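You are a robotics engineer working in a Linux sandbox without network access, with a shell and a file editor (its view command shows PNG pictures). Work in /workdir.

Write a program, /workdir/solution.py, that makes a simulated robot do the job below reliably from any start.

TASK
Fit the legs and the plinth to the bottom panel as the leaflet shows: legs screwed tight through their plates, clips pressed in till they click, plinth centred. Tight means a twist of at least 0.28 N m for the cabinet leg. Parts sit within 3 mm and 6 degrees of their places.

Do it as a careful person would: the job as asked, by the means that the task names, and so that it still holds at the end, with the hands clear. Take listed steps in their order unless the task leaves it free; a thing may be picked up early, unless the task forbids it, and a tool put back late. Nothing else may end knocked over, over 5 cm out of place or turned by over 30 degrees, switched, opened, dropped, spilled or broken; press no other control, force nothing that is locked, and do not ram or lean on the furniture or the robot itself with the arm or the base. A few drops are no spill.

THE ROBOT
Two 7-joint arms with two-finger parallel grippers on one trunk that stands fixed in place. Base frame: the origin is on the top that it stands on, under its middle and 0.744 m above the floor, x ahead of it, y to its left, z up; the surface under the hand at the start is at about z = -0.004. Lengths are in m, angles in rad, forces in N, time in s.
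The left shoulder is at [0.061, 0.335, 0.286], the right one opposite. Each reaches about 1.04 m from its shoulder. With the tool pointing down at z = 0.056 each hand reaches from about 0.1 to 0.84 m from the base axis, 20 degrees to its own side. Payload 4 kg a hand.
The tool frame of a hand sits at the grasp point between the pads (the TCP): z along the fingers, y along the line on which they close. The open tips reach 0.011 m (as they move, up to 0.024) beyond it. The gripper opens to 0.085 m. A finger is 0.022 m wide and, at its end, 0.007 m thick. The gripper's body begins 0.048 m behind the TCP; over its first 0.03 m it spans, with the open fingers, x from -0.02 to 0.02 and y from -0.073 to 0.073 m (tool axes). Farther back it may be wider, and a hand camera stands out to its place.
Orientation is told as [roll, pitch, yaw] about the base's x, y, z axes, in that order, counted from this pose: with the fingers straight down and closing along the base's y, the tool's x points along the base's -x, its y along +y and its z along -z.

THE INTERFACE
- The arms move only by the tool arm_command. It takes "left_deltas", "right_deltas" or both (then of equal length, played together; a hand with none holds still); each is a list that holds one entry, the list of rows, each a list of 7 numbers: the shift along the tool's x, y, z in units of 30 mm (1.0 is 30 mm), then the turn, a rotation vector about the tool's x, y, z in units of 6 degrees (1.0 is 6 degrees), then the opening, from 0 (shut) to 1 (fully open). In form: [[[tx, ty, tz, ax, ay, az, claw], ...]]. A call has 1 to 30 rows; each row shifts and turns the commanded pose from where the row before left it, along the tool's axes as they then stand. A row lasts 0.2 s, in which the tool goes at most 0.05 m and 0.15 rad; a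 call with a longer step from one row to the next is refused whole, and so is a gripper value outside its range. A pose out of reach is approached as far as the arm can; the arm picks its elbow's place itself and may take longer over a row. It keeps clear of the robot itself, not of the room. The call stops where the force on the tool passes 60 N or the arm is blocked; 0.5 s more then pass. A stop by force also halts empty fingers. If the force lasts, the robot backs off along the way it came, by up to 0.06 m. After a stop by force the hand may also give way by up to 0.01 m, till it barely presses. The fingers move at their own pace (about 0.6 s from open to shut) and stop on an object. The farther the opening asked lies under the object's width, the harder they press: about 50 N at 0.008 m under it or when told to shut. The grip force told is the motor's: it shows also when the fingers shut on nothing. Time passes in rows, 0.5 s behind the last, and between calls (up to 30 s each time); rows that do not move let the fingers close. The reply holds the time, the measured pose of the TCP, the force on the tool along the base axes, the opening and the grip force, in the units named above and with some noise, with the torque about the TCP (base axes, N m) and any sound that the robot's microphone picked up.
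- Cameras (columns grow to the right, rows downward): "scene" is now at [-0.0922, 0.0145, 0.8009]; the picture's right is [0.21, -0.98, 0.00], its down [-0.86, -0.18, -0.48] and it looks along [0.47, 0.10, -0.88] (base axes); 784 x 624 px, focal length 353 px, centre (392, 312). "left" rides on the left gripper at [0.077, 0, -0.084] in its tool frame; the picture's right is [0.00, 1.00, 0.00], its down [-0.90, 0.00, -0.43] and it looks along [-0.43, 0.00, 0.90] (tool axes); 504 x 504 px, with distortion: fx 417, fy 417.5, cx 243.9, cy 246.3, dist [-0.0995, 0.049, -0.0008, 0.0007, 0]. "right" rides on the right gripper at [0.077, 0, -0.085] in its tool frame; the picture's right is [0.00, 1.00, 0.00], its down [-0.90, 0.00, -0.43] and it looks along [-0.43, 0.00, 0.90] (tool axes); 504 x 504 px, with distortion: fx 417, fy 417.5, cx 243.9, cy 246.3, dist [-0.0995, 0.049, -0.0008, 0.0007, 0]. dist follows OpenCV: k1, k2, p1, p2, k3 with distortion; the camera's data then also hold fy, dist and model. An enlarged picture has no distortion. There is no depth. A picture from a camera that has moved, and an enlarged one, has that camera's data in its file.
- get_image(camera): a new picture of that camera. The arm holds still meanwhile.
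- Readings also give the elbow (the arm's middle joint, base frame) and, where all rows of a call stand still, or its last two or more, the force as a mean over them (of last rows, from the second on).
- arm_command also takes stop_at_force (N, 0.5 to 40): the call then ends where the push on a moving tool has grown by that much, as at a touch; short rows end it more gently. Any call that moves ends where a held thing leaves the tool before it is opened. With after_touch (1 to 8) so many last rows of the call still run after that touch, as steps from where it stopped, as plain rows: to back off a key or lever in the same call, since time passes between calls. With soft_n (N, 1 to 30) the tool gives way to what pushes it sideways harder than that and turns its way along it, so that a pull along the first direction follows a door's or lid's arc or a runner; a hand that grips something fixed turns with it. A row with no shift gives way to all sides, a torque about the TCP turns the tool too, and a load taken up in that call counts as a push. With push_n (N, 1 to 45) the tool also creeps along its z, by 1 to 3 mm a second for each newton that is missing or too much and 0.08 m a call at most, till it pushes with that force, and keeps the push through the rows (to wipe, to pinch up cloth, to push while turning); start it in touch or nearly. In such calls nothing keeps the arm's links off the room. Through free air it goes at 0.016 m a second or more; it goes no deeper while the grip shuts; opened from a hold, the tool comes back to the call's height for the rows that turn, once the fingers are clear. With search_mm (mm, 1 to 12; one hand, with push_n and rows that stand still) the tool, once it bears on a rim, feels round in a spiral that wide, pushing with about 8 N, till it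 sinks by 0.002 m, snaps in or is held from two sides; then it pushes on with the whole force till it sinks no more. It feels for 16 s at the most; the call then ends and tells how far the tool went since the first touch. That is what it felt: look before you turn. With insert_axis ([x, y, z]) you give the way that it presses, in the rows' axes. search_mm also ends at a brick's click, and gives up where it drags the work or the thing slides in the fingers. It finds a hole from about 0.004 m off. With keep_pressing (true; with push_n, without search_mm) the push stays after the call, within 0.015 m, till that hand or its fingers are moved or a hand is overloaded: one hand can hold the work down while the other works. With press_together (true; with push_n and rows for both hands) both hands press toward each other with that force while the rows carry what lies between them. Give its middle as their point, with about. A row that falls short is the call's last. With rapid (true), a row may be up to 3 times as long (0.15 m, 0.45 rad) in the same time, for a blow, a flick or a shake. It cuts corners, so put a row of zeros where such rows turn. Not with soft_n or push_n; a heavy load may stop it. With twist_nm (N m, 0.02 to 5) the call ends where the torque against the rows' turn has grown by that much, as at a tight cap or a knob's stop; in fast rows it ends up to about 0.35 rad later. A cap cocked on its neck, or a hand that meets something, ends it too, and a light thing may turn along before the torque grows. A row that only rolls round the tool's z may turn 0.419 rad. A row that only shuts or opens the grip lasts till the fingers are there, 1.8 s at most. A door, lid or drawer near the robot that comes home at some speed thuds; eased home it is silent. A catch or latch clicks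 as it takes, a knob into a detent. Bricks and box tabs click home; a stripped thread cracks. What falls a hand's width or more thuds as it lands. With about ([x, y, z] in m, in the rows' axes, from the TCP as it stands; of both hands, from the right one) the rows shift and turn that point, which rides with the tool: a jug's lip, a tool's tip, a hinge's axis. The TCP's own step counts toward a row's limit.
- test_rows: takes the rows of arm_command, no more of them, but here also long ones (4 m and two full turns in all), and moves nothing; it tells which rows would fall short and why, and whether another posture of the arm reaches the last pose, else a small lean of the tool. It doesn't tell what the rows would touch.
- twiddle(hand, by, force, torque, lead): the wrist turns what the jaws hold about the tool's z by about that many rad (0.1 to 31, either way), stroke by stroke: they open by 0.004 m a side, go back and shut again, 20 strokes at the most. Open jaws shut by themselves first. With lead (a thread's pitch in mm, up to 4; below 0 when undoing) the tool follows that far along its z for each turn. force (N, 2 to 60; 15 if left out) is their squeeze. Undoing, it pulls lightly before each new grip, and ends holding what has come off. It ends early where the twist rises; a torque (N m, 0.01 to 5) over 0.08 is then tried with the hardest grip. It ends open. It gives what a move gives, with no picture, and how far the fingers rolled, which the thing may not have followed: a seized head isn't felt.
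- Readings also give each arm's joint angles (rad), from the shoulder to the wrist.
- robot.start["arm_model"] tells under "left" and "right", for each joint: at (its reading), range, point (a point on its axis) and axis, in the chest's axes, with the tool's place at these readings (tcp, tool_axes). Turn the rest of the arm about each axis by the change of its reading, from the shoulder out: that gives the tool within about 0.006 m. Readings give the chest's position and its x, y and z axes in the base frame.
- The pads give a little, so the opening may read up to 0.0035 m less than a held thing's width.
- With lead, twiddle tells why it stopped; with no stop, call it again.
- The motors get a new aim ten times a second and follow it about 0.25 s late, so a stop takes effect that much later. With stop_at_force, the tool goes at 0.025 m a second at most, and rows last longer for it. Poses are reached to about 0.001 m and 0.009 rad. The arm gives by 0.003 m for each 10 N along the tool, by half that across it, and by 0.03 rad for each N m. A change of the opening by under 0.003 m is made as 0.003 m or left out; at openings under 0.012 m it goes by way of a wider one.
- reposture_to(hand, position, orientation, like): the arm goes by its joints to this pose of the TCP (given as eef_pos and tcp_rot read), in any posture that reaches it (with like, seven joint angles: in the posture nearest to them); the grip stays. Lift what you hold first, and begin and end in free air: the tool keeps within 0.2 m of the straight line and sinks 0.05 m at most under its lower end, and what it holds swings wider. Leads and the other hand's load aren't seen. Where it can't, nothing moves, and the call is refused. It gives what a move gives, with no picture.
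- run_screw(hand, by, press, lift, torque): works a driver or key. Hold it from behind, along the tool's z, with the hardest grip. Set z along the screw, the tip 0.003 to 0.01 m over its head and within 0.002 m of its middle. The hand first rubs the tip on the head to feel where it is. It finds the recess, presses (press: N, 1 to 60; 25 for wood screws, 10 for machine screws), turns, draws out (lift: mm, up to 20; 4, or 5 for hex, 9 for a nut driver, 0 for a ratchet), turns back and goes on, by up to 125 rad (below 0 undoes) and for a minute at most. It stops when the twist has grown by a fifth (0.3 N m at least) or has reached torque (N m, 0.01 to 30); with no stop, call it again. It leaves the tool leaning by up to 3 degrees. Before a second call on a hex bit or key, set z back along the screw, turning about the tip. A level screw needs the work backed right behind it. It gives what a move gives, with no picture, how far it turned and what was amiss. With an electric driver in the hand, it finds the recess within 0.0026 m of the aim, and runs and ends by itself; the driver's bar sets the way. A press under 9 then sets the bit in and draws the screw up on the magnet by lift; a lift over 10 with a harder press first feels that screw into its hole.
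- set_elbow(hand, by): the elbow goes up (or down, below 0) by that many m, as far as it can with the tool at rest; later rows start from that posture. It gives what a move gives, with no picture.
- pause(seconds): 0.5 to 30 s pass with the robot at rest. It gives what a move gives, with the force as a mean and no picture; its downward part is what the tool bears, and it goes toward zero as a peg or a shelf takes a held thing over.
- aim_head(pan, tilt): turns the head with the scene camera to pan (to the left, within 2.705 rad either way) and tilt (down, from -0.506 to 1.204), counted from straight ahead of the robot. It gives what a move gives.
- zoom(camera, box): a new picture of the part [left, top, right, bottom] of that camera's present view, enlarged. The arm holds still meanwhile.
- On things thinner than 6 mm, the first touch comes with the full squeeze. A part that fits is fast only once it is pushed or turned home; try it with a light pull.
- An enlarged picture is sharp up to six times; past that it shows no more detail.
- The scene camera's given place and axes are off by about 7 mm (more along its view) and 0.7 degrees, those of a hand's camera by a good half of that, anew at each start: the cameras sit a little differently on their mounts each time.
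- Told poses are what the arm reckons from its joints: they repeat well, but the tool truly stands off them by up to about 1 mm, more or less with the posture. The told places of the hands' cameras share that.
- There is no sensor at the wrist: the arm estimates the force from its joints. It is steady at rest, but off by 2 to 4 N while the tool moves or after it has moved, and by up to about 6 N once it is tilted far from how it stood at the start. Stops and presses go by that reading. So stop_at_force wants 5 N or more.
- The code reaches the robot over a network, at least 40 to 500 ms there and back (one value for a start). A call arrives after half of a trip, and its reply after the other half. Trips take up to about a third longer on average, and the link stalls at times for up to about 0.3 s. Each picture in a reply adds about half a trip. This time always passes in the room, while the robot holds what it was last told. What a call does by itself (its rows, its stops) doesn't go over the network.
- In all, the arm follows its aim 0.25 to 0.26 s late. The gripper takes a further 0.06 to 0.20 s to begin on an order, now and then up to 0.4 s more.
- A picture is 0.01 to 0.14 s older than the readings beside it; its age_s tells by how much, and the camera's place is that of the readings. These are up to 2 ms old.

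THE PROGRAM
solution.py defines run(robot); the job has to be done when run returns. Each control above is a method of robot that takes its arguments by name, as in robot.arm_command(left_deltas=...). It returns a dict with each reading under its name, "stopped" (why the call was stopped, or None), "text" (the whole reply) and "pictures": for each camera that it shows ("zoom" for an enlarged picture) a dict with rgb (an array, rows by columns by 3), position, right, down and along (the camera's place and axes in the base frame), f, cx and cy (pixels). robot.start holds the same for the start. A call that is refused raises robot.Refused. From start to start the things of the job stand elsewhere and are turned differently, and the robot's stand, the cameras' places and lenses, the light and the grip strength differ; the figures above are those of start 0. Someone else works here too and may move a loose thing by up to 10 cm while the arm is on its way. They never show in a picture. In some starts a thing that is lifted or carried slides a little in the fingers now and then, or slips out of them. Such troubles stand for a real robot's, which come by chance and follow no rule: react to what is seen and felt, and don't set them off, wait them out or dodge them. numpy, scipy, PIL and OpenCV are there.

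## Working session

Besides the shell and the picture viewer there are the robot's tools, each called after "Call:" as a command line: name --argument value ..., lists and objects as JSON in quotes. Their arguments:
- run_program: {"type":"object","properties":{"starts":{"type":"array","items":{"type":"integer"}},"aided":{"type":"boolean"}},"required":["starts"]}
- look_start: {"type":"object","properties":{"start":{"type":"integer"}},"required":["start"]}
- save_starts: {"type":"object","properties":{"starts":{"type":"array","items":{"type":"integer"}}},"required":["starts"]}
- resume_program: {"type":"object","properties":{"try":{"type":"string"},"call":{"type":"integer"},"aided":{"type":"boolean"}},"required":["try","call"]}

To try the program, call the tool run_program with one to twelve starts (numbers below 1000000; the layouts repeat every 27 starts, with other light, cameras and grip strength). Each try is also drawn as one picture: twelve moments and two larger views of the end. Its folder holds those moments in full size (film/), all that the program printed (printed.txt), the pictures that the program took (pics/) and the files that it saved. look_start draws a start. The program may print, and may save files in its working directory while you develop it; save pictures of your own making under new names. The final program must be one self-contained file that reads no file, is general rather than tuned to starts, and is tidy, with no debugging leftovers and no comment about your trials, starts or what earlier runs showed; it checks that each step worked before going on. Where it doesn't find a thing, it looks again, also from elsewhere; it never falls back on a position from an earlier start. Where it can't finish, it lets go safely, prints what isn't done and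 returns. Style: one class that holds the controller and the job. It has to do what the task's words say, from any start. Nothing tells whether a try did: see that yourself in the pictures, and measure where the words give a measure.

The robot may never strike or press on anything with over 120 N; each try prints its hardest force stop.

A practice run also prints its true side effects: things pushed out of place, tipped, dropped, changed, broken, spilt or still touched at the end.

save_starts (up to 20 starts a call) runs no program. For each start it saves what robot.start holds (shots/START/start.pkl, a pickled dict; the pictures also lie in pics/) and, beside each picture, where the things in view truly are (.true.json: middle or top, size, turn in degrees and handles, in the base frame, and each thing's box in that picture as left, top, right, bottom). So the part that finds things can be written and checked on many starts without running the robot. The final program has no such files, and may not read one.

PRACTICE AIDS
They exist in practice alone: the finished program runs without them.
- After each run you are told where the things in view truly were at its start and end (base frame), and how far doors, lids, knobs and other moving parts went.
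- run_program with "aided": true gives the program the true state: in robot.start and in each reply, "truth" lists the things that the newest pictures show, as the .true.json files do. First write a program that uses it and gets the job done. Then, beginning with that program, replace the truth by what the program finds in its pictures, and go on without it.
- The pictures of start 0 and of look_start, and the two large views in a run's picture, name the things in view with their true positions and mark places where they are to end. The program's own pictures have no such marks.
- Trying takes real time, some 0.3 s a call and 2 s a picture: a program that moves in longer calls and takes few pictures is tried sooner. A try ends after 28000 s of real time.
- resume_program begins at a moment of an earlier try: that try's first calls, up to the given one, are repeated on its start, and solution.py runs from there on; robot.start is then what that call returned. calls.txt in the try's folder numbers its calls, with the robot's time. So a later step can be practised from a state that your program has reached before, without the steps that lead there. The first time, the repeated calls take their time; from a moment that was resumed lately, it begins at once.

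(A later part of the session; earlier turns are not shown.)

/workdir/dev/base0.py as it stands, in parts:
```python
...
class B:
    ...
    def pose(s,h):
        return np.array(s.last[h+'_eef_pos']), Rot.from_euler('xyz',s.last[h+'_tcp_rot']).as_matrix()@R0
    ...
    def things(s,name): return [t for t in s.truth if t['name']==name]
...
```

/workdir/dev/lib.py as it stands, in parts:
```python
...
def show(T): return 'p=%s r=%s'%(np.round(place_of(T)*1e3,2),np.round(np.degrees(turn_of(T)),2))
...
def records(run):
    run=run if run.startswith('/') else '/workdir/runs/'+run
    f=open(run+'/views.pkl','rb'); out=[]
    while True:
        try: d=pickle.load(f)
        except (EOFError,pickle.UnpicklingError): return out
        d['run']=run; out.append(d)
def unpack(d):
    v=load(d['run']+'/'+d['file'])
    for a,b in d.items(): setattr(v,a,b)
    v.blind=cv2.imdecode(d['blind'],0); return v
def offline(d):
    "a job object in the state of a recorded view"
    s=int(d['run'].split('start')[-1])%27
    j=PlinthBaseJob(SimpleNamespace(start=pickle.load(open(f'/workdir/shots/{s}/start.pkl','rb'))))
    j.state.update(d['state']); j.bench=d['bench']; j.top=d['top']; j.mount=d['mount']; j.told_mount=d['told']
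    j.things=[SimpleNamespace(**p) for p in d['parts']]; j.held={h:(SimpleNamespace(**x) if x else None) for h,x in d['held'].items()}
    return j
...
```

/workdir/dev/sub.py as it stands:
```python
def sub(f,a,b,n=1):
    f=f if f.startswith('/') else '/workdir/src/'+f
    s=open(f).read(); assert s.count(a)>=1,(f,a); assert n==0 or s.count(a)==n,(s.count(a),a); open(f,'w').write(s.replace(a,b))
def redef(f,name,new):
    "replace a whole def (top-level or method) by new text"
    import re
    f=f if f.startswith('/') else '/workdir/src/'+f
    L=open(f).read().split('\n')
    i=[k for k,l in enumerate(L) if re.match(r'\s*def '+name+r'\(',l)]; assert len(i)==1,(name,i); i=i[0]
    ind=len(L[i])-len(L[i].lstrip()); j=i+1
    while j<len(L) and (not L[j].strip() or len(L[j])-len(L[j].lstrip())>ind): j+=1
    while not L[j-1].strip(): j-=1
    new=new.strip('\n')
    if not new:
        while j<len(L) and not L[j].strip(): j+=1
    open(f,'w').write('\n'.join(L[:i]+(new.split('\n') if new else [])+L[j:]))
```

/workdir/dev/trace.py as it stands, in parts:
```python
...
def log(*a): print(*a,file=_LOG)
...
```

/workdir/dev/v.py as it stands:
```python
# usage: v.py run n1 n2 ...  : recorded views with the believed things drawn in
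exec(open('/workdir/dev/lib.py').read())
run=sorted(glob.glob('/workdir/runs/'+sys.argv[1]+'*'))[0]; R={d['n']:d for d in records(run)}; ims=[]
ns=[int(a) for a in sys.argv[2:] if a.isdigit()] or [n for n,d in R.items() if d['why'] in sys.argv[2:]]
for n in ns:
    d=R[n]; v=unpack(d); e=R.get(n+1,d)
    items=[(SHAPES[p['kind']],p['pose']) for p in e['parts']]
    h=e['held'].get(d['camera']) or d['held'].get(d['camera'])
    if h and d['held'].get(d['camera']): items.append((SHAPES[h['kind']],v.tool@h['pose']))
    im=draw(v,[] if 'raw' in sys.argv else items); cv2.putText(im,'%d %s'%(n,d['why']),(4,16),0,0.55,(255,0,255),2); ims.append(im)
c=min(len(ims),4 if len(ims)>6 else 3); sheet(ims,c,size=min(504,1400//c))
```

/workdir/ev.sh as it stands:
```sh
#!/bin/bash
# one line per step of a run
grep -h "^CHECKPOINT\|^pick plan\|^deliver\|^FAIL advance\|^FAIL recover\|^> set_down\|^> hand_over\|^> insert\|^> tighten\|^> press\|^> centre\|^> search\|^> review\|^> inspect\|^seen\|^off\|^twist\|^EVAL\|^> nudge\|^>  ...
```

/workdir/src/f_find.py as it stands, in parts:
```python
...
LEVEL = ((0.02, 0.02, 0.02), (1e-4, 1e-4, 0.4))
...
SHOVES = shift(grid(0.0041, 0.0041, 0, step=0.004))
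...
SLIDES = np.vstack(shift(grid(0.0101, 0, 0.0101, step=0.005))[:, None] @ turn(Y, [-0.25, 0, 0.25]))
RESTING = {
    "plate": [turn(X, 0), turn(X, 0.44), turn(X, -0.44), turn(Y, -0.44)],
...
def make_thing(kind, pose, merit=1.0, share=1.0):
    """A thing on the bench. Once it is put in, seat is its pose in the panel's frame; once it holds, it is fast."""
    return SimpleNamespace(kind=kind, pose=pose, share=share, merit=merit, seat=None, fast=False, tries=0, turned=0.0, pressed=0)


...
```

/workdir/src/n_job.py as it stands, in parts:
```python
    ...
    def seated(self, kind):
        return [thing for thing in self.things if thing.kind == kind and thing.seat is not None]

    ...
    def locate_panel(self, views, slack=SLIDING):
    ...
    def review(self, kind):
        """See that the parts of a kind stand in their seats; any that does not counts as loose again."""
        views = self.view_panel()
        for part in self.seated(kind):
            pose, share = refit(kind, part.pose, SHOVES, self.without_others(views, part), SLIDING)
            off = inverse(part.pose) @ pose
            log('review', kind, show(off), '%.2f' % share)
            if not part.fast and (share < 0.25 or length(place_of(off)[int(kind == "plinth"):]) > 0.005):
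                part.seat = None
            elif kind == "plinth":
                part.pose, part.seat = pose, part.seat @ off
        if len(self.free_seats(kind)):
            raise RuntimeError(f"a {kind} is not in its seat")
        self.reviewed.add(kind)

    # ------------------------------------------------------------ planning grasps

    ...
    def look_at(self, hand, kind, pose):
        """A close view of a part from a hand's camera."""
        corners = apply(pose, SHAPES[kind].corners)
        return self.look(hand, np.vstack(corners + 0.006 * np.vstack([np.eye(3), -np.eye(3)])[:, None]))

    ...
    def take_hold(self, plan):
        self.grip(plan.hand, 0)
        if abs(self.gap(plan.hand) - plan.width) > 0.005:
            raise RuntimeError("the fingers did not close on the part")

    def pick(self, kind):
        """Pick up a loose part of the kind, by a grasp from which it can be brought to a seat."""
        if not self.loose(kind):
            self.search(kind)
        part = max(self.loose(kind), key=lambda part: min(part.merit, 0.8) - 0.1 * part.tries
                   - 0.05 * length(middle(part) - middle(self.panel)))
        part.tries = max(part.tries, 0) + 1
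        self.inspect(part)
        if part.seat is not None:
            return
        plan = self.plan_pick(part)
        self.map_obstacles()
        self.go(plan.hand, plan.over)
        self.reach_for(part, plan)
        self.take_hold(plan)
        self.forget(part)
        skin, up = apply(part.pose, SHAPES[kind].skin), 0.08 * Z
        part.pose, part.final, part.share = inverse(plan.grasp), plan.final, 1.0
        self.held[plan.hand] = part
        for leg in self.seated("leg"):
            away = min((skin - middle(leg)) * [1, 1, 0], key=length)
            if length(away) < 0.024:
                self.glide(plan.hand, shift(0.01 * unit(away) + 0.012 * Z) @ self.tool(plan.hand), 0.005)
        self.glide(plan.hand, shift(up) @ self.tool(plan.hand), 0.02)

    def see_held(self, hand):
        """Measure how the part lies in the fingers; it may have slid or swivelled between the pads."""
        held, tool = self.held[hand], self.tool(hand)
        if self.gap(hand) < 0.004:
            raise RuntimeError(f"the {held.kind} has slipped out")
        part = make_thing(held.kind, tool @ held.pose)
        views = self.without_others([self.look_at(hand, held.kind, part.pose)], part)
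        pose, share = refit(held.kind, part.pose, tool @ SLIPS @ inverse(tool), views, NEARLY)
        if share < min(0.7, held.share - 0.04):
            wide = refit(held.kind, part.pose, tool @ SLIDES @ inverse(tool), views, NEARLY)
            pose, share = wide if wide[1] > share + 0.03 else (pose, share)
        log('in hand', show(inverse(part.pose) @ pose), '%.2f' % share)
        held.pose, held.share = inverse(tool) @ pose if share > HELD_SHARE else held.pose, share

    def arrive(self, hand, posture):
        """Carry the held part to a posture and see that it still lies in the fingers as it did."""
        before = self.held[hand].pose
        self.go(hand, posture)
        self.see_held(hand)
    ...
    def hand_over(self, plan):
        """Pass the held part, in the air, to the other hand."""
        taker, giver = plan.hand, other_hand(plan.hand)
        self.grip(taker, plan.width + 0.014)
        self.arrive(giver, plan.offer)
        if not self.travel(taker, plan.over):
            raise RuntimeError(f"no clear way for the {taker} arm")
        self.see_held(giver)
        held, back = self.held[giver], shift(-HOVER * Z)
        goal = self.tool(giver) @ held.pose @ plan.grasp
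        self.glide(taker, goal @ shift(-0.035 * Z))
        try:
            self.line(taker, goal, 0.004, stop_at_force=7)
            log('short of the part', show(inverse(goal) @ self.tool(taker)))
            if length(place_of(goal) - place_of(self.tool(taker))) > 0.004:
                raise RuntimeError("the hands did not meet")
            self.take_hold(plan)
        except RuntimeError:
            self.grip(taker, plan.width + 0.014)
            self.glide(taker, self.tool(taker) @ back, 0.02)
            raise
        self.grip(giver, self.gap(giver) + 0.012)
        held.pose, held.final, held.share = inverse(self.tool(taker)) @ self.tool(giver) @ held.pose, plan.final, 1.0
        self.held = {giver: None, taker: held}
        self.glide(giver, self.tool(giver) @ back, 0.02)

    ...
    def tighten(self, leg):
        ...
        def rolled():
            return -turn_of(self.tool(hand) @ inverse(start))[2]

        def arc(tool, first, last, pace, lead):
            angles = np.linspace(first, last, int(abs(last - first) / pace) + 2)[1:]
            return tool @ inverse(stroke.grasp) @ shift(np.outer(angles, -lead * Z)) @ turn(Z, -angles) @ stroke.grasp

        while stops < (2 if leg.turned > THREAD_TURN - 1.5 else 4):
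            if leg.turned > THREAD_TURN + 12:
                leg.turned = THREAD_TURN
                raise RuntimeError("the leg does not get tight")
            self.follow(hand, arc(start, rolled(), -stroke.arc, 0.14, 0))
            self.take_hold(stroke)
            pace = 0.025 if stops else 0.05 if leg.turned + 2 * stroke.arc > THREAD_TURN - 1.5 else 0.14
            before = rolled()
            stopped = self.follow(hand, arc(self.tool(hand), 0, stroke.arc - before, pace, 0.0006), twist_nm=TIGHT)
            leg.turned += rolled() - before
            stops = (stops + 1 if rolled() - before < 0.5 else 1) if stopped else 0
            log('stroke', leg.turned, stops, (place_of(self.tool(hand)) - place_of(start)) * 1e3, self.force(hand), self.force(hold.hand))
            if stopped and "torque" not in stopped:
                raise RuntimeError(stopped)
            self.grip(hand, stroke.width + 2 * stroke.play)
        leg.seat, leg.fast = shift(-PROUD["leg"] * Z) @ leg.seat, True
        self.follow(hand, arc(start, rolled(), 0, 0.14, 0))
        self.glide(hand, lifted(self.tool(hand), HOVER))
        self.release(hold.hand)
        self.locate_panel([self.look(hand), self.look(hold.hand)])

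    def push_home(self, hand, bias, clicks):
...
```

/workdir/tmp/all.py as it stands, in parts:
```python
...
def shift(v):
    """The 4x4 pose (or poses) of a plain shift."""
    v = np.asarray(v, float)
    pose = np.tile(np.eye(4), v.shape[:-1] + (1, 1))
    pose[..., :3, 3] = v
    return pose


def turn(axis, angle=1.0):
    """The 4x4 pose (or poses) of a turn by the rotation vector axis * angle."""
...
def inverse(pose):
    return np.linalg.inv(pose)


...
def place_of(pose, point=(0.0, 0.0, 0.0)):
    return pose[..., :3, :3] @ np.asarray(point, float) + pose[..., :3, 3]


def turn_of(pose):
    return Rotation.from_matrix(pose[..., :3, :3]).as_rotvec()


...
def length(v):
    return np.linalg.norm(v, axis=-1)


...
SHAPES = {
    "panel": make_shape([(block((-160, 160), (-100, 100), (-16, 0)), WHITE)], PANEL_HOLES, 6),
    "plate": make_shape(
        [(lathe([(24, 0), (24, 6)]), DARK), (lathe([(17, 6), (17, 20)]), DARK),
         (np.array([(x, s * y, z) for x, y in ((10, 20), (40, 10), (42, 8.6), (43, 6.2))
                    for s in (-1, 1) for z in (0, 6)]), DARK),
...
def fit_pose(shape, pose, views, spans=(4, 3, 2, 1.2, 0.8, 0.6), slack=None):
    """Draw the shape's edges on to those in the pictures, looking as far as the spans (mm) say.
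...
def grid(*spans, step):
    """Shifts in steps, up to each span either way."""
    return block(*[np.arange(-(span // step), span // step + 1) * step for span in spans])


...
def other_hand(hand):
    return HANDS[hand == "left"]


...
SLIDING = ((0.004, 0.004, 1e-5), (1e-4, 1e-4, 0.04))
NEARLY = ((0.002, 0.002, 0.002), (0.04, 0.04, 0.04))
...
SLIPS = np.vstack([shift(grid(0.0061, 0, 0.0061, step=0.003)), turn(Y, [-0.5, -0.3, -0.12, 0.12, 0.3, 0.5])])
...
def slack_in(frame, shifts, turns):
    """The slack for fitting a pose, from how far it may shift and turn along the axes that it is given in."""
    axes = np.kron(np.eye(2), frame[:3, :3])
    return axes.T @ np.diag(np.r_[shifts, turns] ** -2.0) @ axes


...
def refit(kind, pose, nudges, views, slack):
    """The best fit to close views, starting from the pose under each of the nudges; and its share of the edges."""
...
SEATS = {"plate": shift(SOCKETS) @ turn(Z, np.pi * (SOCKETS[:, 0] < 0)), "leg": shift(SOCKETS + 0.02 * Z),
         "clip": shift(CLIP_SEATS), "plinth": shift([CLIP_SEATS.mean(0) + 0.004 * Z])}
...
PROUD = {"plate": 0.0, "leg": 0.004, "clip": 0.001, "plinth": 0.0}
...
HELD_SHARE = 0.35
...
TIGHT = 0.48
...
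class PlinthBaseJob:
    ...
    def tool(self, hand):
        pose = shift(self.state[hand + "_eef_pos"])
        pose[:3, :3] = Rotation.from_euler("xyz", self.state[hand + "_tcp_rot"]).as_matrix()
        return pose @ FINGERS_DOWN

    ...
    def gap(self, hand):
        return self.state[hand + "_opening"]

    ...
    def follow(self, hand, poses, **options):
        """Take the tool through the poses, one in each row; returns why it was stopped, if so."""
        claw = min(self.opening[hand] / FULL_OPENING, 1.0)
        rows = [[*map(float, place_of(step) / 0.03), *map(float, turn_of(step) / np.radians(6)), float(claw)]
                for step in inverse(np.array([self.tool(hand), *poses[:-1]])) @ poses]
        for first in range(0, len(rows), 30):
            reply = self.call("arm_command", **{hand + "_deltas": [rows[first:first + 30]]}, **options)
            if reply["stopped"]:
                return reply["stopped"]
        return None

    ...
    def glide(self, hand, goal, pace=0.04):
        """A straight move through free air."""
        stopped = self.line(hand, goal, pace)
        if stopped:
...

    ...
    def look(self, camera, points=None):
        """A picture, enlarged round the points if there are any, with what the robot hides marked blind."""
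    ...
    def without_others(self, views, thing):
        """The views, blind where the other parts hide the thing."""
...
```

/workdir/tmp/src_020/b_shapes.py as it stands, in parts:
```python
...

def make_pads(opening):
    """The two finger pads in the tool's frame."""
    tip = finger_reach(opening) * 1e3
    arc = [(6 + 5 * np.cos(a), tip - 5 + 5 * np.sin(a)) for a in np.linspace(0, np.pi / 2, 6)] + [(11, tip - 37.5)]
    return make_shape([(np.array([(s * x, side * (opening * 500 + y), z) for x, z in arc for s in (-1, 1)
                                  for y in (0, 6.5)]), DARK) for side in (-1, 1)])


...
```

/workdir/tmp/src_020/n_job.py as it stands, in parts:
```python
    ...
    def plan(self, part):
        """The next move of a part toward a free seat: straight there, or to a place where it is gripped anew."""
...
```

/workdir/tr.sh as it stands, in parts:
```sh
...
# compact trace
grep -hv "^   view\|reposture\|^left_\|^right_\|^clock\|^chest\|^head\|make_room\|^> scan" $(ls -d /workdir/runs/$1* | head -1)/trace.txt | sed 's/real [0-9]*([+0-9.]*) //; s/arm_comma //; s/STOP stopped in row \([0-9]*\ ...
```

View /workdir/tmp/a.png

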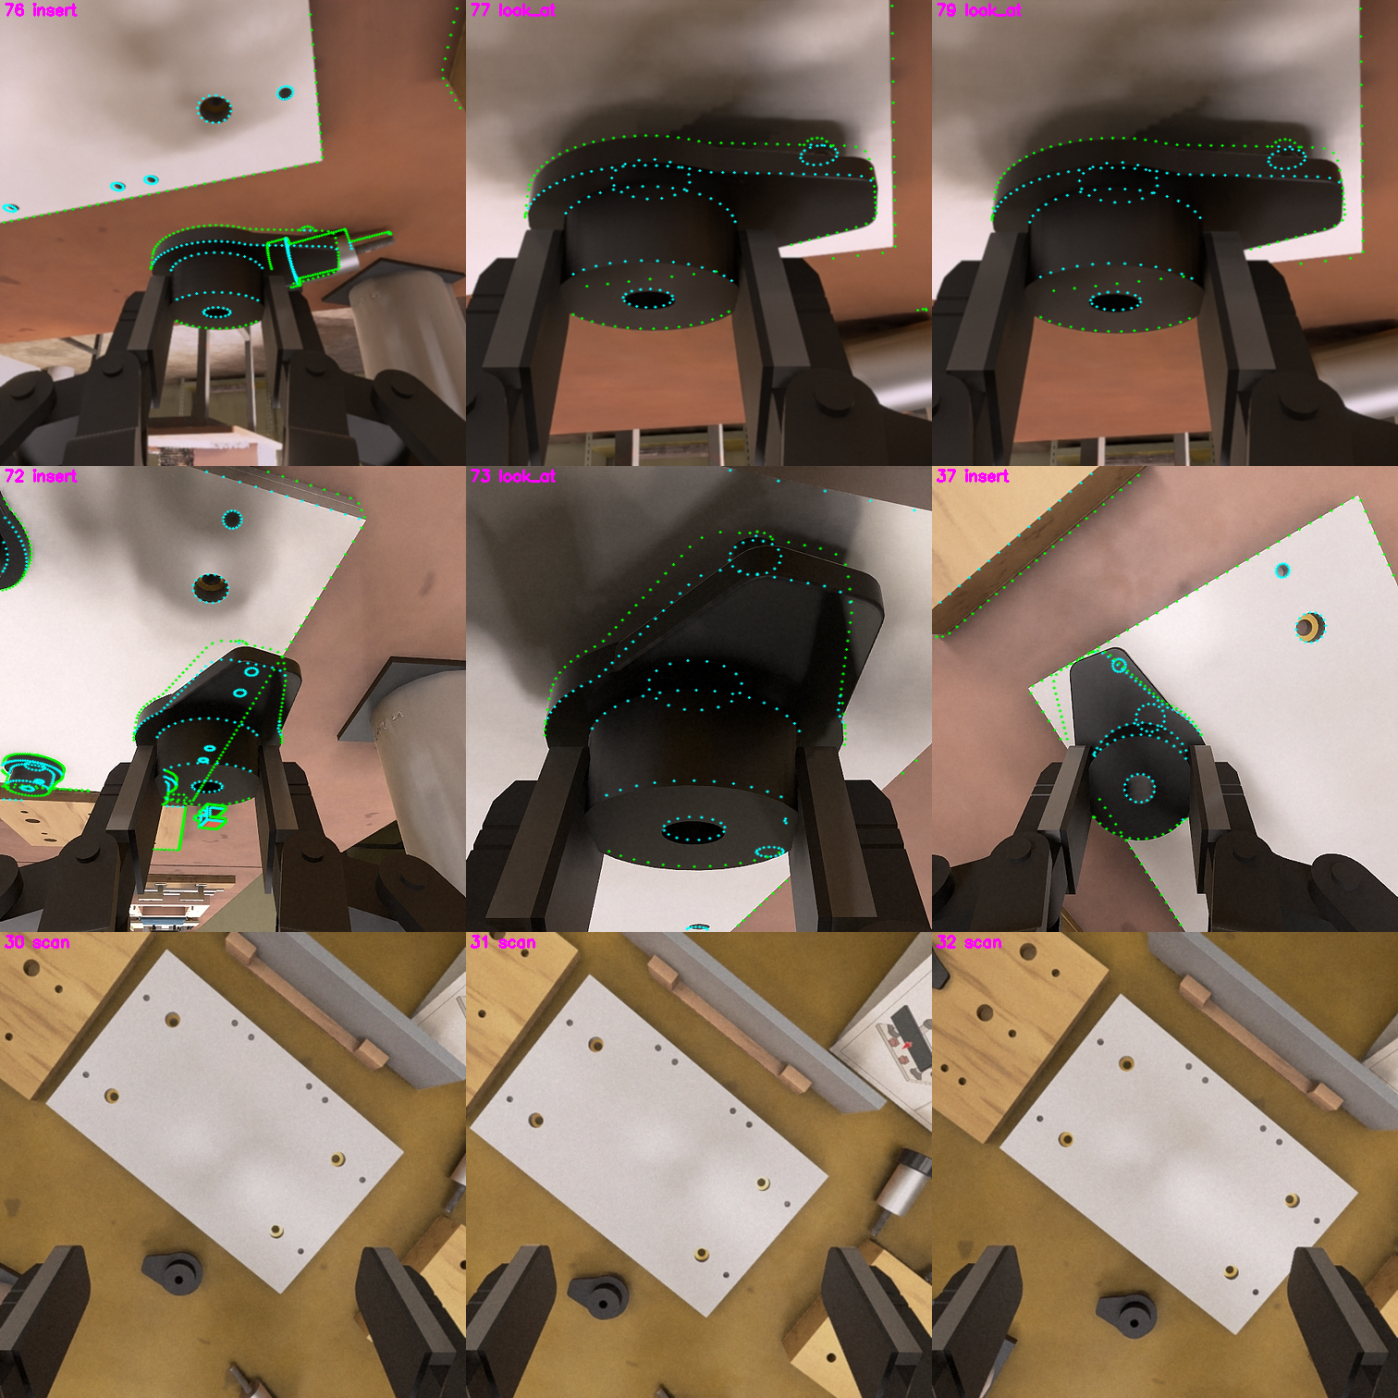

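```bash
cd /workdir && export OMP_NUM_THREADS=1; cat > dev/t25.py <<'E'
# seat estimate (z locked / free) against where the part ended in the hand's frame
exec(open('dev/lib.py').read()); log=lambda *a:None
E=[]
for r in sorted(glob.glob('/workdir/runs/02[03]_*')):
    R=records(r); out=[]
    for k,d in enumerate(R):
        if d['why']!='insert' or not d['held'][d['camera']]: continue
        c=d['camera']; m=k+1
        while m<len(R) and R[m]['why']=='look_at' and R[m]['held'][c]: m+=1
        if m>=len(R) or R[m]['held'][c] or m==k+1 or d['held'][c]['kind']=='plinth': continue
        j=offline(d); j.panel=j.things[0]; v=unpack(d); vs=j.without_others([v],j.panel)
        e=R[m-1]; w=unpack(e); h=e['held'][c]; kind=h['kind']; P=e['tool']@h['pose']
        nud=np.vstack([e['tool']@SLIPS@inverse(e['tool'])]+([P@turn(Z,[-.3,-.16,-.07,.07,.16,.3])@inverse(P)] if kind=='plate' else []))
        Q,sh=refit(kind,P,nud,[w],NEARLY); row=[]
        for sl in (SLIDING,((0.004,0.004,0.004),(1e-4,1e-4,0.04)),((0.01,0.01,0.01),(0.01,0.01,0.04))):
            B,s=fit_pose(SHAPES['panel'],j.panel.pose,vs,(6,4,3,2,1.2,0.8,0.8),slack_in(j.panel.pose,*sl))
            at=place_of(inverse(B)@Q); row.append(min(at-place_of(SEATS[kind])-PROUD[kind]*Z,key=length)*1e3)
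        E.append(row); print(r[23:],d['n'],kind,c[0],'tries',(m-k)//2,'tilt %.0f'%np.degrees(np.arccos(-v.pose[2,2])),' '.join(str(np.round(x,1)) for x in row),'spin %.0f'%np.degrees(turn_of(inverse(P)@Q)[2]))
print(np.sqrt((np.array(E)**2).mean(0)))
E
python3 dev/t25.py | tr -s ' ' | awk 'NR%2==0 || /^ ?\[/ || !/tries 1/'
```

```text
0 46 plate l tries 1 tilt 11 [ 0.1 -0.1 -2.7] [ 0.3 -0. -1.1] [ 0.3 -0.1 -0.9] spin 0
0 114 plate l tries 1 tilt 25 [ 0.5 -0.1 -1.1] [ 0.4 0.2 -0.7] [ 0.3 0.4 -0.2] spin 0
0 152 leg l tries 1 tilt 65 [-0.4 -0.2 -2.9] [-0.5 -1.2 -1.7] [-0.4 -1.3 -1.7] spin 0
0 189 leg r tries 1 tilt 77 [ 0.8 0.2 -1.2] [2.1 1.2 0. ] [2. 1.4 0.2] spin -0
0 249 clip r tries 2 tilt 25 [ 0.5 -0.1 -2.8] [-0. -0.1 -1.3] [-0.2 -0. -0.9] spin 0
1 46 plate l tries 1 tilt 10 [-0.7 -0.6 -0.1] [-0.7 -0.6 0.1] [-0.7 -0.6 0.1] spin 0
1 64 plate l tries 1 tilt 55 [ 0.5 -0.2 -0.4] [ 0.6 -0.2 -0.8] [ 0.4 -0.2 -0.2] spin -0
1 92 leg l tries 1 tilt 66 [ 0.4 0.7 -0.6] [ 0.9 1. -0. ] [ 0.9 1. -0.1] spin -0
1 152 leg l tries 1 tilt 75 [ 0.1 -0.6 -1.1] [ 0.4 -0.5 -0.9] [ 0.5 -0.4 -0.8] spin -0
1 200 clip r tries 2 tilt 11 [-0.1 0.3 -1.4] [ 0.1 0.3 -0.9] [ 0.1 0.3 -0.7] spin 0
1 214 clip r tries 1 tilt 26 [ 0.1 0.4 -1.3] [-0.1 0.4 -0.9] [-0.2 0.4 -0.7] spin 0
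25 49 plate l tries 1 tilt 11 [ 0.2 0.4 -1. ] [ 0.2 0.4 -0.3] [ 0.2 0.4 -0.3] spin -0
25 67 plate l tries 1 tilt 10 [ 0.6 0.4 -1.2] [ 0.6 0.4 -0.7] [ 0.6 0.4 -0.6] spin 0
25 86 leg r tries 3 tilt 77 [-1.2 -0.8 -2.3] [-1. -0.5 -2. ] [-1.1 -0.5 -2.1] spin -0
25 99 leg r tries 1 tilt 68 [-1. 1. -1.8] [ 0.2 1. -0.4] [ 0.4 1.1 -0.1] spin -0
25 132 leg l tries 1 tilt 78 [-0.1 -0.2 -1. ] [-0.2 -0.1 -0.9] [-0.3 -0.1 -0.9] spin 0
25 204 clip r tries 1 tilt 5 [-0.5 0.2 -3.3] [-0.5 0.2 -3.1] [-0.4 0.2 -3. ] spin -0
3 49 plate r tries 3 tilt 18 [ 0.1 0.3 -1.9] [ 0.1 0.5 -1.3] [ 0.1 0.5 -1.1] spin -3
3 112 plate l tries 2 tilt 39 [-1.1 0.1 -1.8] [-0.8 0. -0.7] [-0.8 0. -0.5] spin 0
3 187 leg l tries 1 tilt 45 [-1.4 1.4 -3.3] [-2. 1.6 -2.1] [-2.1 1.7 -2.1] spin -0
6 37 plate l tries 4 tilt 10 [-0.6 -0.3 -0.3] [-0.6 -0.3 0.1] [-0.6 -0.3 0.1] spin 0
6 61 plate l tries 2 tilt 11 [-0.2 0.1 -0.2] [-0.2 0.1 0. ] [-0.2 0.1 0. ] spin 3
6 105 plate r tries 9 tilt 40 [ 0.1 -1.8 0.9] [ 0. -1. 1.7] [-0. -0.8 1.9] spin 0
6 133 leg l tries 1 tilt 75 [-0.1 0.1 -1.4] [ 0.5 0.8 -0.9] [ 0.5 0.8 -0.9] spin -0
6 142 leg l tries 3 tilt 76 [-1.9 0.1 -1.2] [ 0.1 -0.6 -0.5] [ 0.2 -0.5 -0.6] spin -0
6 161 leg l tries 1 tilt 75 [ 0.5 0.4 -0.5] [ 0.3 0.3 -0.3] [ 0. 0.5 -0.1] spin -0
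6 170 leg l tries 2 tilt 76 [-0.7 -0.3 -0.6] [-0.4 -0.3 -0.3] [-0.3 -0.3 -0.3] spin -0
6 246 clip l tries 1 tilt 15 [-0.3 0.3 4.6] [-0.3 0.3 4.6] [-0.3 0.3 4.6] spin 0
7 49 plate l tries 1 tilt 10 [ 0.5 -0.5 -1.4] [ 0.5 -0.5 -0.9] [ 0.5 -0.5 -0.9] spin -0
7 78 plate l tries 1 tilt 25 [-0.5 0.3 -1.6] [-0.6 0.4 -1. ] [-0.6 0.4 -0.7] spin -0
7 116 leg l tries 1 tilt 76 [ 0.2 -0.7 -1.8] [-0.8 -0.4 -0.8] [-0.8 -0.4 -0.8] spin 0
8 37 plate r tries 1 tilt 10 [-0. 0.1 -1.5] [ 0. 0.1 -0.6] [ 0. 0.1 -0.4] spin 1
8 55 plate r tries 1 tilt 11 [ 0.6 0.4 -1.4] [ 0.6 0.4 -1.3] [ 0.5 0.4 -1.2] spin -0
8 79 leg l tries 1 tilt 47 [-1.8 -2.8 -1.3] [-1.5 -2.3 -2. ] [-1.4 -2.2 -2.1] spin 0
8 103 leg r tries 1 tilt 66 [-1.7 -0.6 -0.8] [-0.2 -0. -1.6] [-0.2 -0.1 -1.6] spin -0
[[0.7079 0.7635 1.8749]
 [0.7049 0.8515 1.3734]
 [0.7049 0.8688 1.2986]]
```

```bash
cd /workdir && export OMP_NUM_THREADS=1; ./ev.sh 023_start6 | grep " clip" | head -12; awk '/view 240 /,/view 252 /' runs/023_start6/trace.txt | grep -v reposture | sed 's/real [0-9]*([+0-9.]*) //; s/arm_comma //' | cut -c1-190; python3 dev/v.py 023_start6 243 244 245 246 247 250
```

```text
799 clip @0.221,0.574 0.73/1.21 pick l 0.5/11.6
814 clip [inf 11 None] set_down
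824 clip @0.617,0.476 0.70/1.16 pick l 0.9/11.9
840 clip [inf 11 None] set_down
848 clip @0.267,-0.144 0.71/1.07 pick r 1.1/7.3
868 clip [inf 11 7] hand_over !! no clear way for the left arm
873 clip [inf 11 9] hand_over !! no clear way for the left arm
878 clip [inf 12 11] hand_over
891 clip insert (1.2 0.2 -8.8)
909 clip @0.38,-0.148 0.76/1.22 !! no way to take the clip to a seat
919 clip @0.38,-0.15 0.75/1.20 !! no way to take the clip to a seat
928 clip @0.38,-0.148 0.74/1.20 !! no way to take the clip to a seat
   view 240 right look_at pics/932_zoom.png
in hand p=(-0.7 0.1 -0.0) r=(-0.3 0.0 -0.0) 0.90
FAIL hand_over no clear way for the left arm
FAIL deliver no clear way for the left arm
FAIL advance no clear way for the left arm
> recover
   #878 t=1764.2(+3.4) r p [0.4806, -0.1123, 0.197] F [1.7, 2.3, 0.7] T [0.1, 0.08, 0.15] w 0.0339 40.6   
CHECKPOINT 878 clip
> advance clip
> deliver right
   view 241 right look_at pics/935_zoom.png
in hand p=(0.6 -0.2 -0.2) r=(-0.1 -0.2 0.2) 0.91
deliver inf 12.08787438974415 11.262719629136356
> hand_over 
   #880 t=1767.1(+2.9) l p [-0.4671, 0.1438, 0.4971] F [0.9, -1.4, -1.0] T [-0.16, 0.1, -0.26] w 0.0328 0.0   
   view 242 right look_at pics/938_zoom.png
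in hand p=(0.4 -0.5 -0.7) r=(-0.1 0.2 -0.1) 0.89
   view 243 right look_at pics/942_zoom.png
in hand p=(-0.2 -0.0 0.0) r=(0.1 0.3 -0.0) 0.25
   #887 t=1784.6(+1.8) l p [0.3363, 0.1023, 0.3385] F [2.2, -2.9, -1.9] T [-0.1, 0.21, -0.59] w 0.0328 0.0   
   #888 t=1787.2(+2.6) l p [0.3203, 0.0794, 0.3191] F [1.4, -1.4, -1.7] T [-0.25, 0.2, -0.4] w 0.0328 0.1 {'stop_at_force': 7}  
short of the part p=(-0.4 -1.1 -0.6) r=(0.2 0.1 0.1)
   #889 t=1788.4(+1.2) l p [0.32, 0.0795, 0.3196] F [-0.1, -2.5, -0.6] T [-0.27, 0.3, -0.56] w 0.0191 40.3   
   #890 t=1789.5(+1.1) r p [0.3187, 0.0483, 0.3006] F [5.1, 3.0, 0.7] T [0.54, -0.26, 0.83] w 0.0461 0.0   
   #891 t=1791.1(+1.6) r p [0.3574, -0.0145, 0.2828] F [4.5, 3.8, 0.7] T [0.33, 0.15, 0.9] w 0.0461 0.0   
CHECKPOINT 891 clip
> advance clip
> deliver left
   view 244 left look_at pics/948_zoom.png
in hand p=(1.3 1.9 -3.3) r=(1.2 -0.6 -0.8) 0.47
> insert 
   view 245 left look_at pics/953_zoom.png
in hand p=(-0.0 0.5 0.6) r=(0.4 0.1 -0.3) 0.46
   view 246 left insert pics/954_zoom.png
panel p=(-0.2 -1.0 0.0) r=(-0.0 0.0 -0.2) 0.59
   #898 t=1816.2(+2.7) l p [0.1901, 0.3413, 0.0547] F [1.8, -2.7, -1.6] T [-0.06, 0.13, -0.56] w 0.0188 41.3   
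   #899 t=1817.2(+1.0) l p [0.1897, 0.3431, 0.055] F [1.6, -2.1, -1.4] T [-0.23, 0.32, -0.45] w 0.0188 40.7   
   #900 t=1819.5(+2.3) l p [0.1903, 0.3421, 0.0484] F [2.3, -2.6, -2.0] T [-0.16, 0.33, -0.46] w 0.0188 40.6 {'stop_at_force': 7} STOP stopped in row 8 (left hand): the force on the tool cha
SHORT [0.1402 0.2145 5.4316]
   view 247 left look_at pics/958_zoom.png
in hand p=(0.8 0.0 -14.2) r=(-0.2 -1.1 1.1) 0.46
off p=(1.2 0.2 -8.8) r=(0.0 -1.3 1.0)
   #902 t=1823.0(+3.5) l p [0.1902, 0.342, 0.0484] F [2.1, -1.5, 7.7] T [-0.13, 0.36, -0.47] w 0.0188 40.8   
   #903 t=1824.2(+1.2) l p [0.1903, 0.3421, 0.0483] F [0.7, -0.7, 19.7] T [-0.21, 0.4, -0.47] w 0.0188 40.5   
   #904 t=1825.3(+1.1) l p [0.1902, 0.3418, 0.0477] F [0.2, -1.1, 29.0] T [-0.19, 0.37, -0.58] w 0.0188 40.7   
   #905 t=1826.5(+1.2) l p [0.1901, 0.342, 0.0473] F [3.0, -1.0, 38.0] T [-0.37, 0.33, -0.6] w 0.0188 41.2   
   #906 t=1827.6(+1.1) l p [0.19, 0.3419, 0.0457] F [1.5, -1.9, 44.1] T [-0.37, 0.44, -0.53] w 0.0188 41.0   
   #907 t=1828.8(+1.2) l p [0.19, 0.3419, 0.0455] F [1.3, -0.5, 53.1] T [-0.37, 0.46, -0.54] w 0.0188 40.6   
   #908 t=1830.5(+1.7) l p [0.1902, 0.342, 0.0454] F [0.9, -2.6, -1.4] T [-0.28, 0.07, -0.64] w 0.0261 0.1   
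   #909 t=1832.0(+1.5) l p [0.1872, 0.3424, 0.1028] F [0.8, -2.8, -2.0] T [-0.34, 0.17, -0.36] w 0.0261 0.0   
CHECKPOINT 909 clip
> advance clip
> pick clip
> inspect ('clip', array([ 0.38 , -0.148,  0.005]))
> scan [ 0.38  -0.14   0.005] 0.25
   #912 t=1840.1(+1.4) r p [0.3577, -0.1067, 0.139] F [-0.8, 1.3, 0.4] T [-0.21, -0.09, 0.17] w 0.0853 0.1   
   view 248 right scan pics/970_zoom.png
   #914 t=1841.4(+1.3) r p [0.3404, -0.1371, 0.1374] F [-0.3, 2.5, -0.2] T [-0.36, 0.01, -0.03] w 0.0853 0.0   
   view 249 right scan pics/972_zoom.png
   #916 t=1842.9(+1.5) r p [0.3887, -0.1242, 0.1359] F [-2.5, 3.2, -1.1] T [-0.79, -0.38, 0.13] w 0.0853 0.1   
   view 250 right scan pics/974_zoom.png
seen clip p=(380.3 -149.7 6.0) r=(-1.1 127.6 125.0) 0.76 1.22 moved [ 0.5771 -1.3498  0.4095]
> plan_pick ('clip', array([ 0.38 , -0.15 ,  0.006]))
FAIL plan_pick no way to take the clip to a seat
FAIL pick no way to take the clip to a seat
FAIL advance no way to take the clip to a seat
> recover
   #918 t=1846.5(+3.6) l p [0.1873, 0.3425, 0.1024] F [0.8, -2.6, -1.8] T [-0.35, 0.15, -0.33] w 0.0328 0.1   
   #919 t=1848.0(+1.5) l p [0.1845, 0.3435, 0.1781] F [1.4, -3.1, -2.3] T [-0.1, 0.23, -0.6] w 0.0328 0.1   
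CHECKPOINT 919 clip
> advance clip
> pick clip
> inspect ('clip', array([ 0.38 , -0.15 ,  0.006]))
> scan [ 0.38  -0.141  0.006] 0.25
> make_room right 
   #923 t=1860.6(+2.6) l p [0.3392, -0.158, 0.1588] F [0.6, -2.1, -0.1] T [0.11, 0.0, 0.12] w 0.0853 0.0   
   view 251 left scan pics/982_zoom.png
   #925 t=1862.0(+1.4) l p [0.3694, -0.1753, 0.157] F [0.9, -1.2, 0.1] T [-0.11, -0.01, -0.03] w 0.0853 0.0   
   view 252 left scan pics/984_zoom.png
```

View /workdir/tmp/a.png

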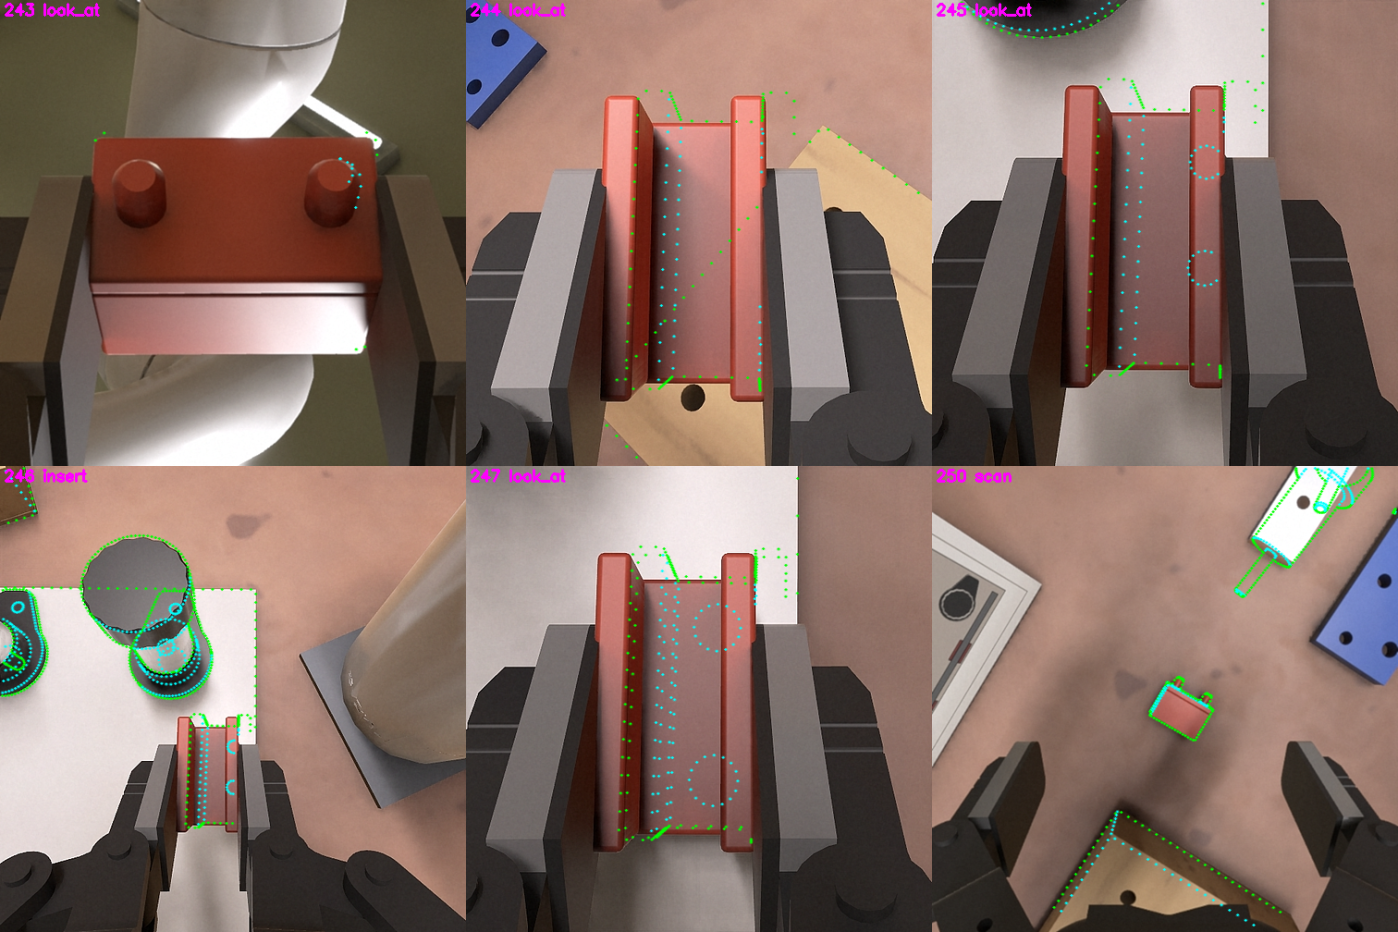

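```bash
cd /workdir && export OMP_NUM_THREADS=1; cp -r src tmp/src_023; (python3 dev/t13.py clip > tmp/clip_plan.txt 2>&1 &) ; sleep 5; cat > tmp/ed.py <<'E'
exec(open('/workdir/dev/sub.py').read())
# tighten: back strokes as plain rolls, set right in free air
sub('n_job.py','''            self.follow(hand, arc(start, rolled(), -stroke.arc, 0.14, 0))
            self.take_hold(stroke)
''','''            roll_to(-stroke.arc, 0.14, 0)
            if length(place_of(about_leg(start, -stroke.arc) - self.tool(hand))) > 0.0015:
                self.glide(hand, about_leg(start, -stroke.arc))
            self.take_hold(stroke)
''')
sub('n_job.py','''        def arc(tool, first, last, pace, lead):
            angles = np.linspace(first, last, int(abs(last - first) / pace) + 2)[1:]
            return tool @ inverse(stroke.grasp) @ shift(np.outer(angles, -lead * Z)) @ turn(Z, -angles) @ stroke.grasp
''','''        def about_leg(tool, angle, lead=0.0):
            return tool @ inverse(stroke.grasp) @ shift(-lead * angle * Z) @ turn(Z, -angle) @ stroke.grasp

        def roll_to(angle, pace, lead, **options):
            steps = np.linspace(0, angle - rolled(), int(abs(angle - rolled()) / pace) + 2)[1:]
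            return self.follow(hand, [about_leg(self.tool(hand), step, lead) for step in steps], **options)
''')
sub('n_job.py','''self.follow(hand, arc(self.tool(hand), 0, stroke.arc - before, pace, 0.0006), twist_nm=TIGHT)''','''roll_to(stroke.arc, pace, 0.0006, twist_nm=TIGHT)''')
sub('n_job.py','''        self.follow(hand, arc(start, rolled(), 0, 0.14, 0))
''','''        roll_to(0, 0.14, 0)
''')
sub('n_job.py','''        self.locate_panel([self.look(hand), self.look(hold.hand)])
''','')
E
python3 tmp/ed.py; grep -n "SLIPS\|SLIDES\|SHOVES\|refit(" src/*.py | cut -c1-170
```

```text
src/f_find.py:8:SHOVES = shift(grid(0.0041, 0.0041, 0, step=0.004))
src/f_find.py:9:SLIPS = np.vstack([shift(grid(0.0061, 0, 0.0061, step=0.003)), turn(Y, [-0.5, -0.3, -0.12, 0.12, 0.3, 0.5])])
src/f_find.py:10:SLIDES = np.vstack(shift(grid(0.0101, 0, 0.0101, step=0.005))[:, None] @ turn(Y, [-0.25, 0, 0.25]))
src/f_find.py:183:def refit(kind, pose, nudges, views, slack):
src/n_job.py:142:            pose, share = refit(kind, part.pose, SHOVES, self.without_others(views, part), SLIDING)
src/n_job.py:357:            pose, share = refit(part.kind, pose, SHOVES, views, SLIDING)
src/n_job.py:405:        pose, share = refit(held.kind, part.pose, tool @ SLIPS @ inverse(tool), views, NEARLY)
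src/n_job.py:407:            wide = refit(held.kind, part.pose, tool @ SLIDES @ inverse(tool), views, NEARLY)
```

```bash
cd /workdir && export OMP_NUM_THREADS=1; cat > tmp/ed.py <<'E'
exec(open('/workdir/dev/sub.py').read())
sub('b_shapes.py','''def make_pads(opening):''','''def ends_of(shape):
    """The shape with only those edges that tell where it is along its x."""
    across = np.abs(shape.along[:, 0]) < 1e-6
    edges = {name: getattr(shape, name)[across] for name in ("edge", "along", "n1", "n2", "sharp")}
    return SimpleNamespace(**{**vars(shape), **edges})


def make_pads(opening):''')
sub('f_find.py','''RESTING = {''','''SPINS = turn(Z, [-0.3, -0.16, -0.07, 0.07, 0.16, 0.3])
RESTING = {''')
redef('f_find.py','refit','''
def refit(kind, before, nudges, views, slack):
    """The best fit to close views, starting from the pose under each of the nudges; and its share of the edges."""
    def fit(guess, spans=(3, 2, 1.5, 1.5)):
        return fit_pose(SHAPES[kind], guess, views, spans, slack_in(guess, *slack))

    pose, share = fit(before)
    for _ in range(3):
        best = max(map(fit, nudges @ pose), key=lambda found: found[1] - 3 * length(place_of(found[0] - pose)))
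        if best[1] < share + 0.02:
            break
        pose, share = best
    pose = fit(pose, (1, 0.7, 0.6, 0.6))[0]
    if kind == "plinth":
        # Its long edges do not tell where it is along its length.
        pose = pose @ shift(place_of(inverse(pose) @ before) * X)
    return pose, share


def fit_ends(pose, views):
    """The plinth's pose, slid along its length to where its ends are seen; and the share of their edges."""
    ends = ends_of(SHAPES["plinth"])
    found, share = max((fit_pose(ends, guess, views, (3, 2, 1.5, 1.5), slack_in(guess, *SLIDING))
                        for guess in pose @ shift(grid(0.05, 0, 0, step=0.003))), key=lambda fit: fit[1])
    found = fit_pose(ends, found, views, (1, 1, 1), slack_in(found, *SLIDING))[0]
    return pose @ shift(place_of(inverse(pose) @ found) * X), share
''')
redef('n_job.py','see_held','''
    def see_held(self, hand):
        """Measure how the part lies in the fingers; it may have slid, swivelled or rolled between the pads."""
        held, tool = self.held[hand], self.tool(hand)
        if self.gap(hand) < 0.004:
            raise RuntimeError(f"the {held.kind} has slipped out")
        part = make_thing(held.kind, tool @ shift(-place_of(held.pose @ held.grasp) * Y) @ held.pose)
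        views = self.without_others([self.look_at(hand, held.kind, part.pose)], part)
        nudges = tool @ SLIPS @ inverse(tool)
        if held.kind == "plate":
            nudges = np.vstack([nudges, part.pose @ SPINS @ inverse(part.pose)])
        pose, share = refit(held.kind, part.pose, nudges, views, NEARLY)
        if share < min(0.7, held.share - 0.04):
            wide = refit(held.kind, part.pose, tool @ SLIDES @ inverse(tool), views, NEARLY)
            pose, share = wide if wide[1] > share + 0.03 else (pose, share)
        log('in hand', show(inverse(part.pose) @ pose), '%.2f' % share)
        held.pose, held.share = inverse(tool) @ pose if share > HELD_SHARE else held.pose, share
''')
sub('n_job.py','''        part.pose, part.final, part.share = inverse(plan.grasp), plan.final, 1.0
        self.held[plan.hand] = part
''','''        self.note_held(part, plan)
''')
sub('n_job.py','''        held.pose, held.final, held.share = inverse(self.tool(taker)) @ self.tool(giver) @ held.pose, plan.final, 1.0
        self.held = {giver: None, taker: held}
''','''        self.note_held(held, plan)
''')
sub('n_job.py','''    def pick(self, kind):''','''    def note_held(self, part, plan):
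        part.pose, part.grasp, part.final, part.share = inverse(plan.grasp), plan.grasp, plan.final, 1.0
        self.held = {plan.hand: part, other_hand(plan.hand): None}

    def pick(self, kind):''')
sub('n_job.py','''            elif kind == "plinth":
                part.pose, part.seat = pose, part.seat @ off
''','''            elif kind == "plinth":
                pose, share = fit_ends(pose, self.without_others(views, part))
                log('ends', show(inverse(part.pose) @ pose), '%.2f' % share)
                if share < 0.4:
                    raise RuntimeError("the ends of the plinth are not to be seen")
                part.pose, part.seat = pose, inverse(self.panel.pose) @ pose
''')
E
python3 tmp/ed.py; cat > dev/t26.py <<'E'
# the plinth's offset along the panel in the review scans, against the truth
exec(open('dev/lib.py').read()); log=lambda *a:None
for r in sorted(glob.glob('/workdir/runs/'+sys.argv[1])):
    R=records(r); k=0
    while k<len(R)-2:
        d=R[k]; k+=1
        if d['why']!='scan' or not any(p['kind']=='plinth' and p['seat'] is not None for p in d['parts']): continue
        V=[unpack(e) for e in R[k-1:k+2]]; k+=2; j=offline(d); j.panel=j.things[0]; j.locate_panel(V,LEVEL); p=j.seated('plinth')[0]
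        V=j.without_others(V,p); pose,s=refit('plinth',p.pose,SHOVES,V,SLIDING); pose,s2=fit_ends(pose,V)
        T={t['name']:t for t in d['truth']}; tx=(np.array(T['plinth board']['centre'])-T['bottom panel']['centre'])@j.panel.pose[:3,0]
        print(r[14:],d['n'],'%.2f %.2f x %.1f true %.1f'%(s,s2,(inverse(j.panel.pose)@pose)[0,3]*1e3,tx*1e3))
E
python3 dev/t26.py '02[03]_*'; cat tmp/clip_plan.txt
```

```text
023_start0 266 0.49 0.71 x 2.5 true 1.7
023_start0 271 0.53 0.72 x 1.1 true 0.3
023_start1 227 0.70 0.83 x -2.2 true -1.5
023_start1 232 0.70 0.82 x -0.2 true 0.7
023_start25 217 0.69 0.75 x 9.9 true 9.9
023_start25 222 0.56 0.83 x 12.5 true 12.1
023_start25 227 0.54 0.80 x 14.4 true 13.5
023_start25 232 0.55 0.75 x 15.5 true 14.8
0 | l0.8H5.7=0.1/0 l1.9H5.6=0.4/10 P0.2 P0.2 5
2 | l0.4H5.5=0.1/0 r1.4=0.3/40 P0.1 P0.2 2
4 | l0.5H6.1=0.4/30 l3.6H6.7=0.3/10 P2.6 P1.4 3
5 | NONE[0.28 0.62] NONE[0.46 0.7 ] NOFAST NOFAST 1
9 | l0.5H6.2=0.2/0 r0.8H6.6=0.2/0 P0.2 P0.2 3
10 | l0.9H5.6=0.2/0 l1.7=0.7/40 P0.2 P0.2 2
12 | l1.1=1.2/50 r0.5=0.2/0 P0.2 P0.2 1
14 | NONE[0.59 0.32] NONE[0.83 0.51] P1.1 P0.2 1
15 | l1.5H5.7=0.3/0 l1.5H6.0=0.2/10 P0.2 P0.2 3
16 | r0.9H5.6=0.2/0 P0.2 2
18 | l1.1H5.6=0.2/0 l1.8H5.7=0.2/0 P0.2 P0.2 3
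19 | r0.6H5.6=0.2/0 NONE[0.4  0.26] P0.1 P0.1 2
20 | l0.6_5.2r0.9=0.5/50 l0.6_5.2l0.8=0.9/50 P1.8 P0.1 2
21 | l1.4=1.1/60 NONE[0.42 1.05] P0.9 P0.2 1
```

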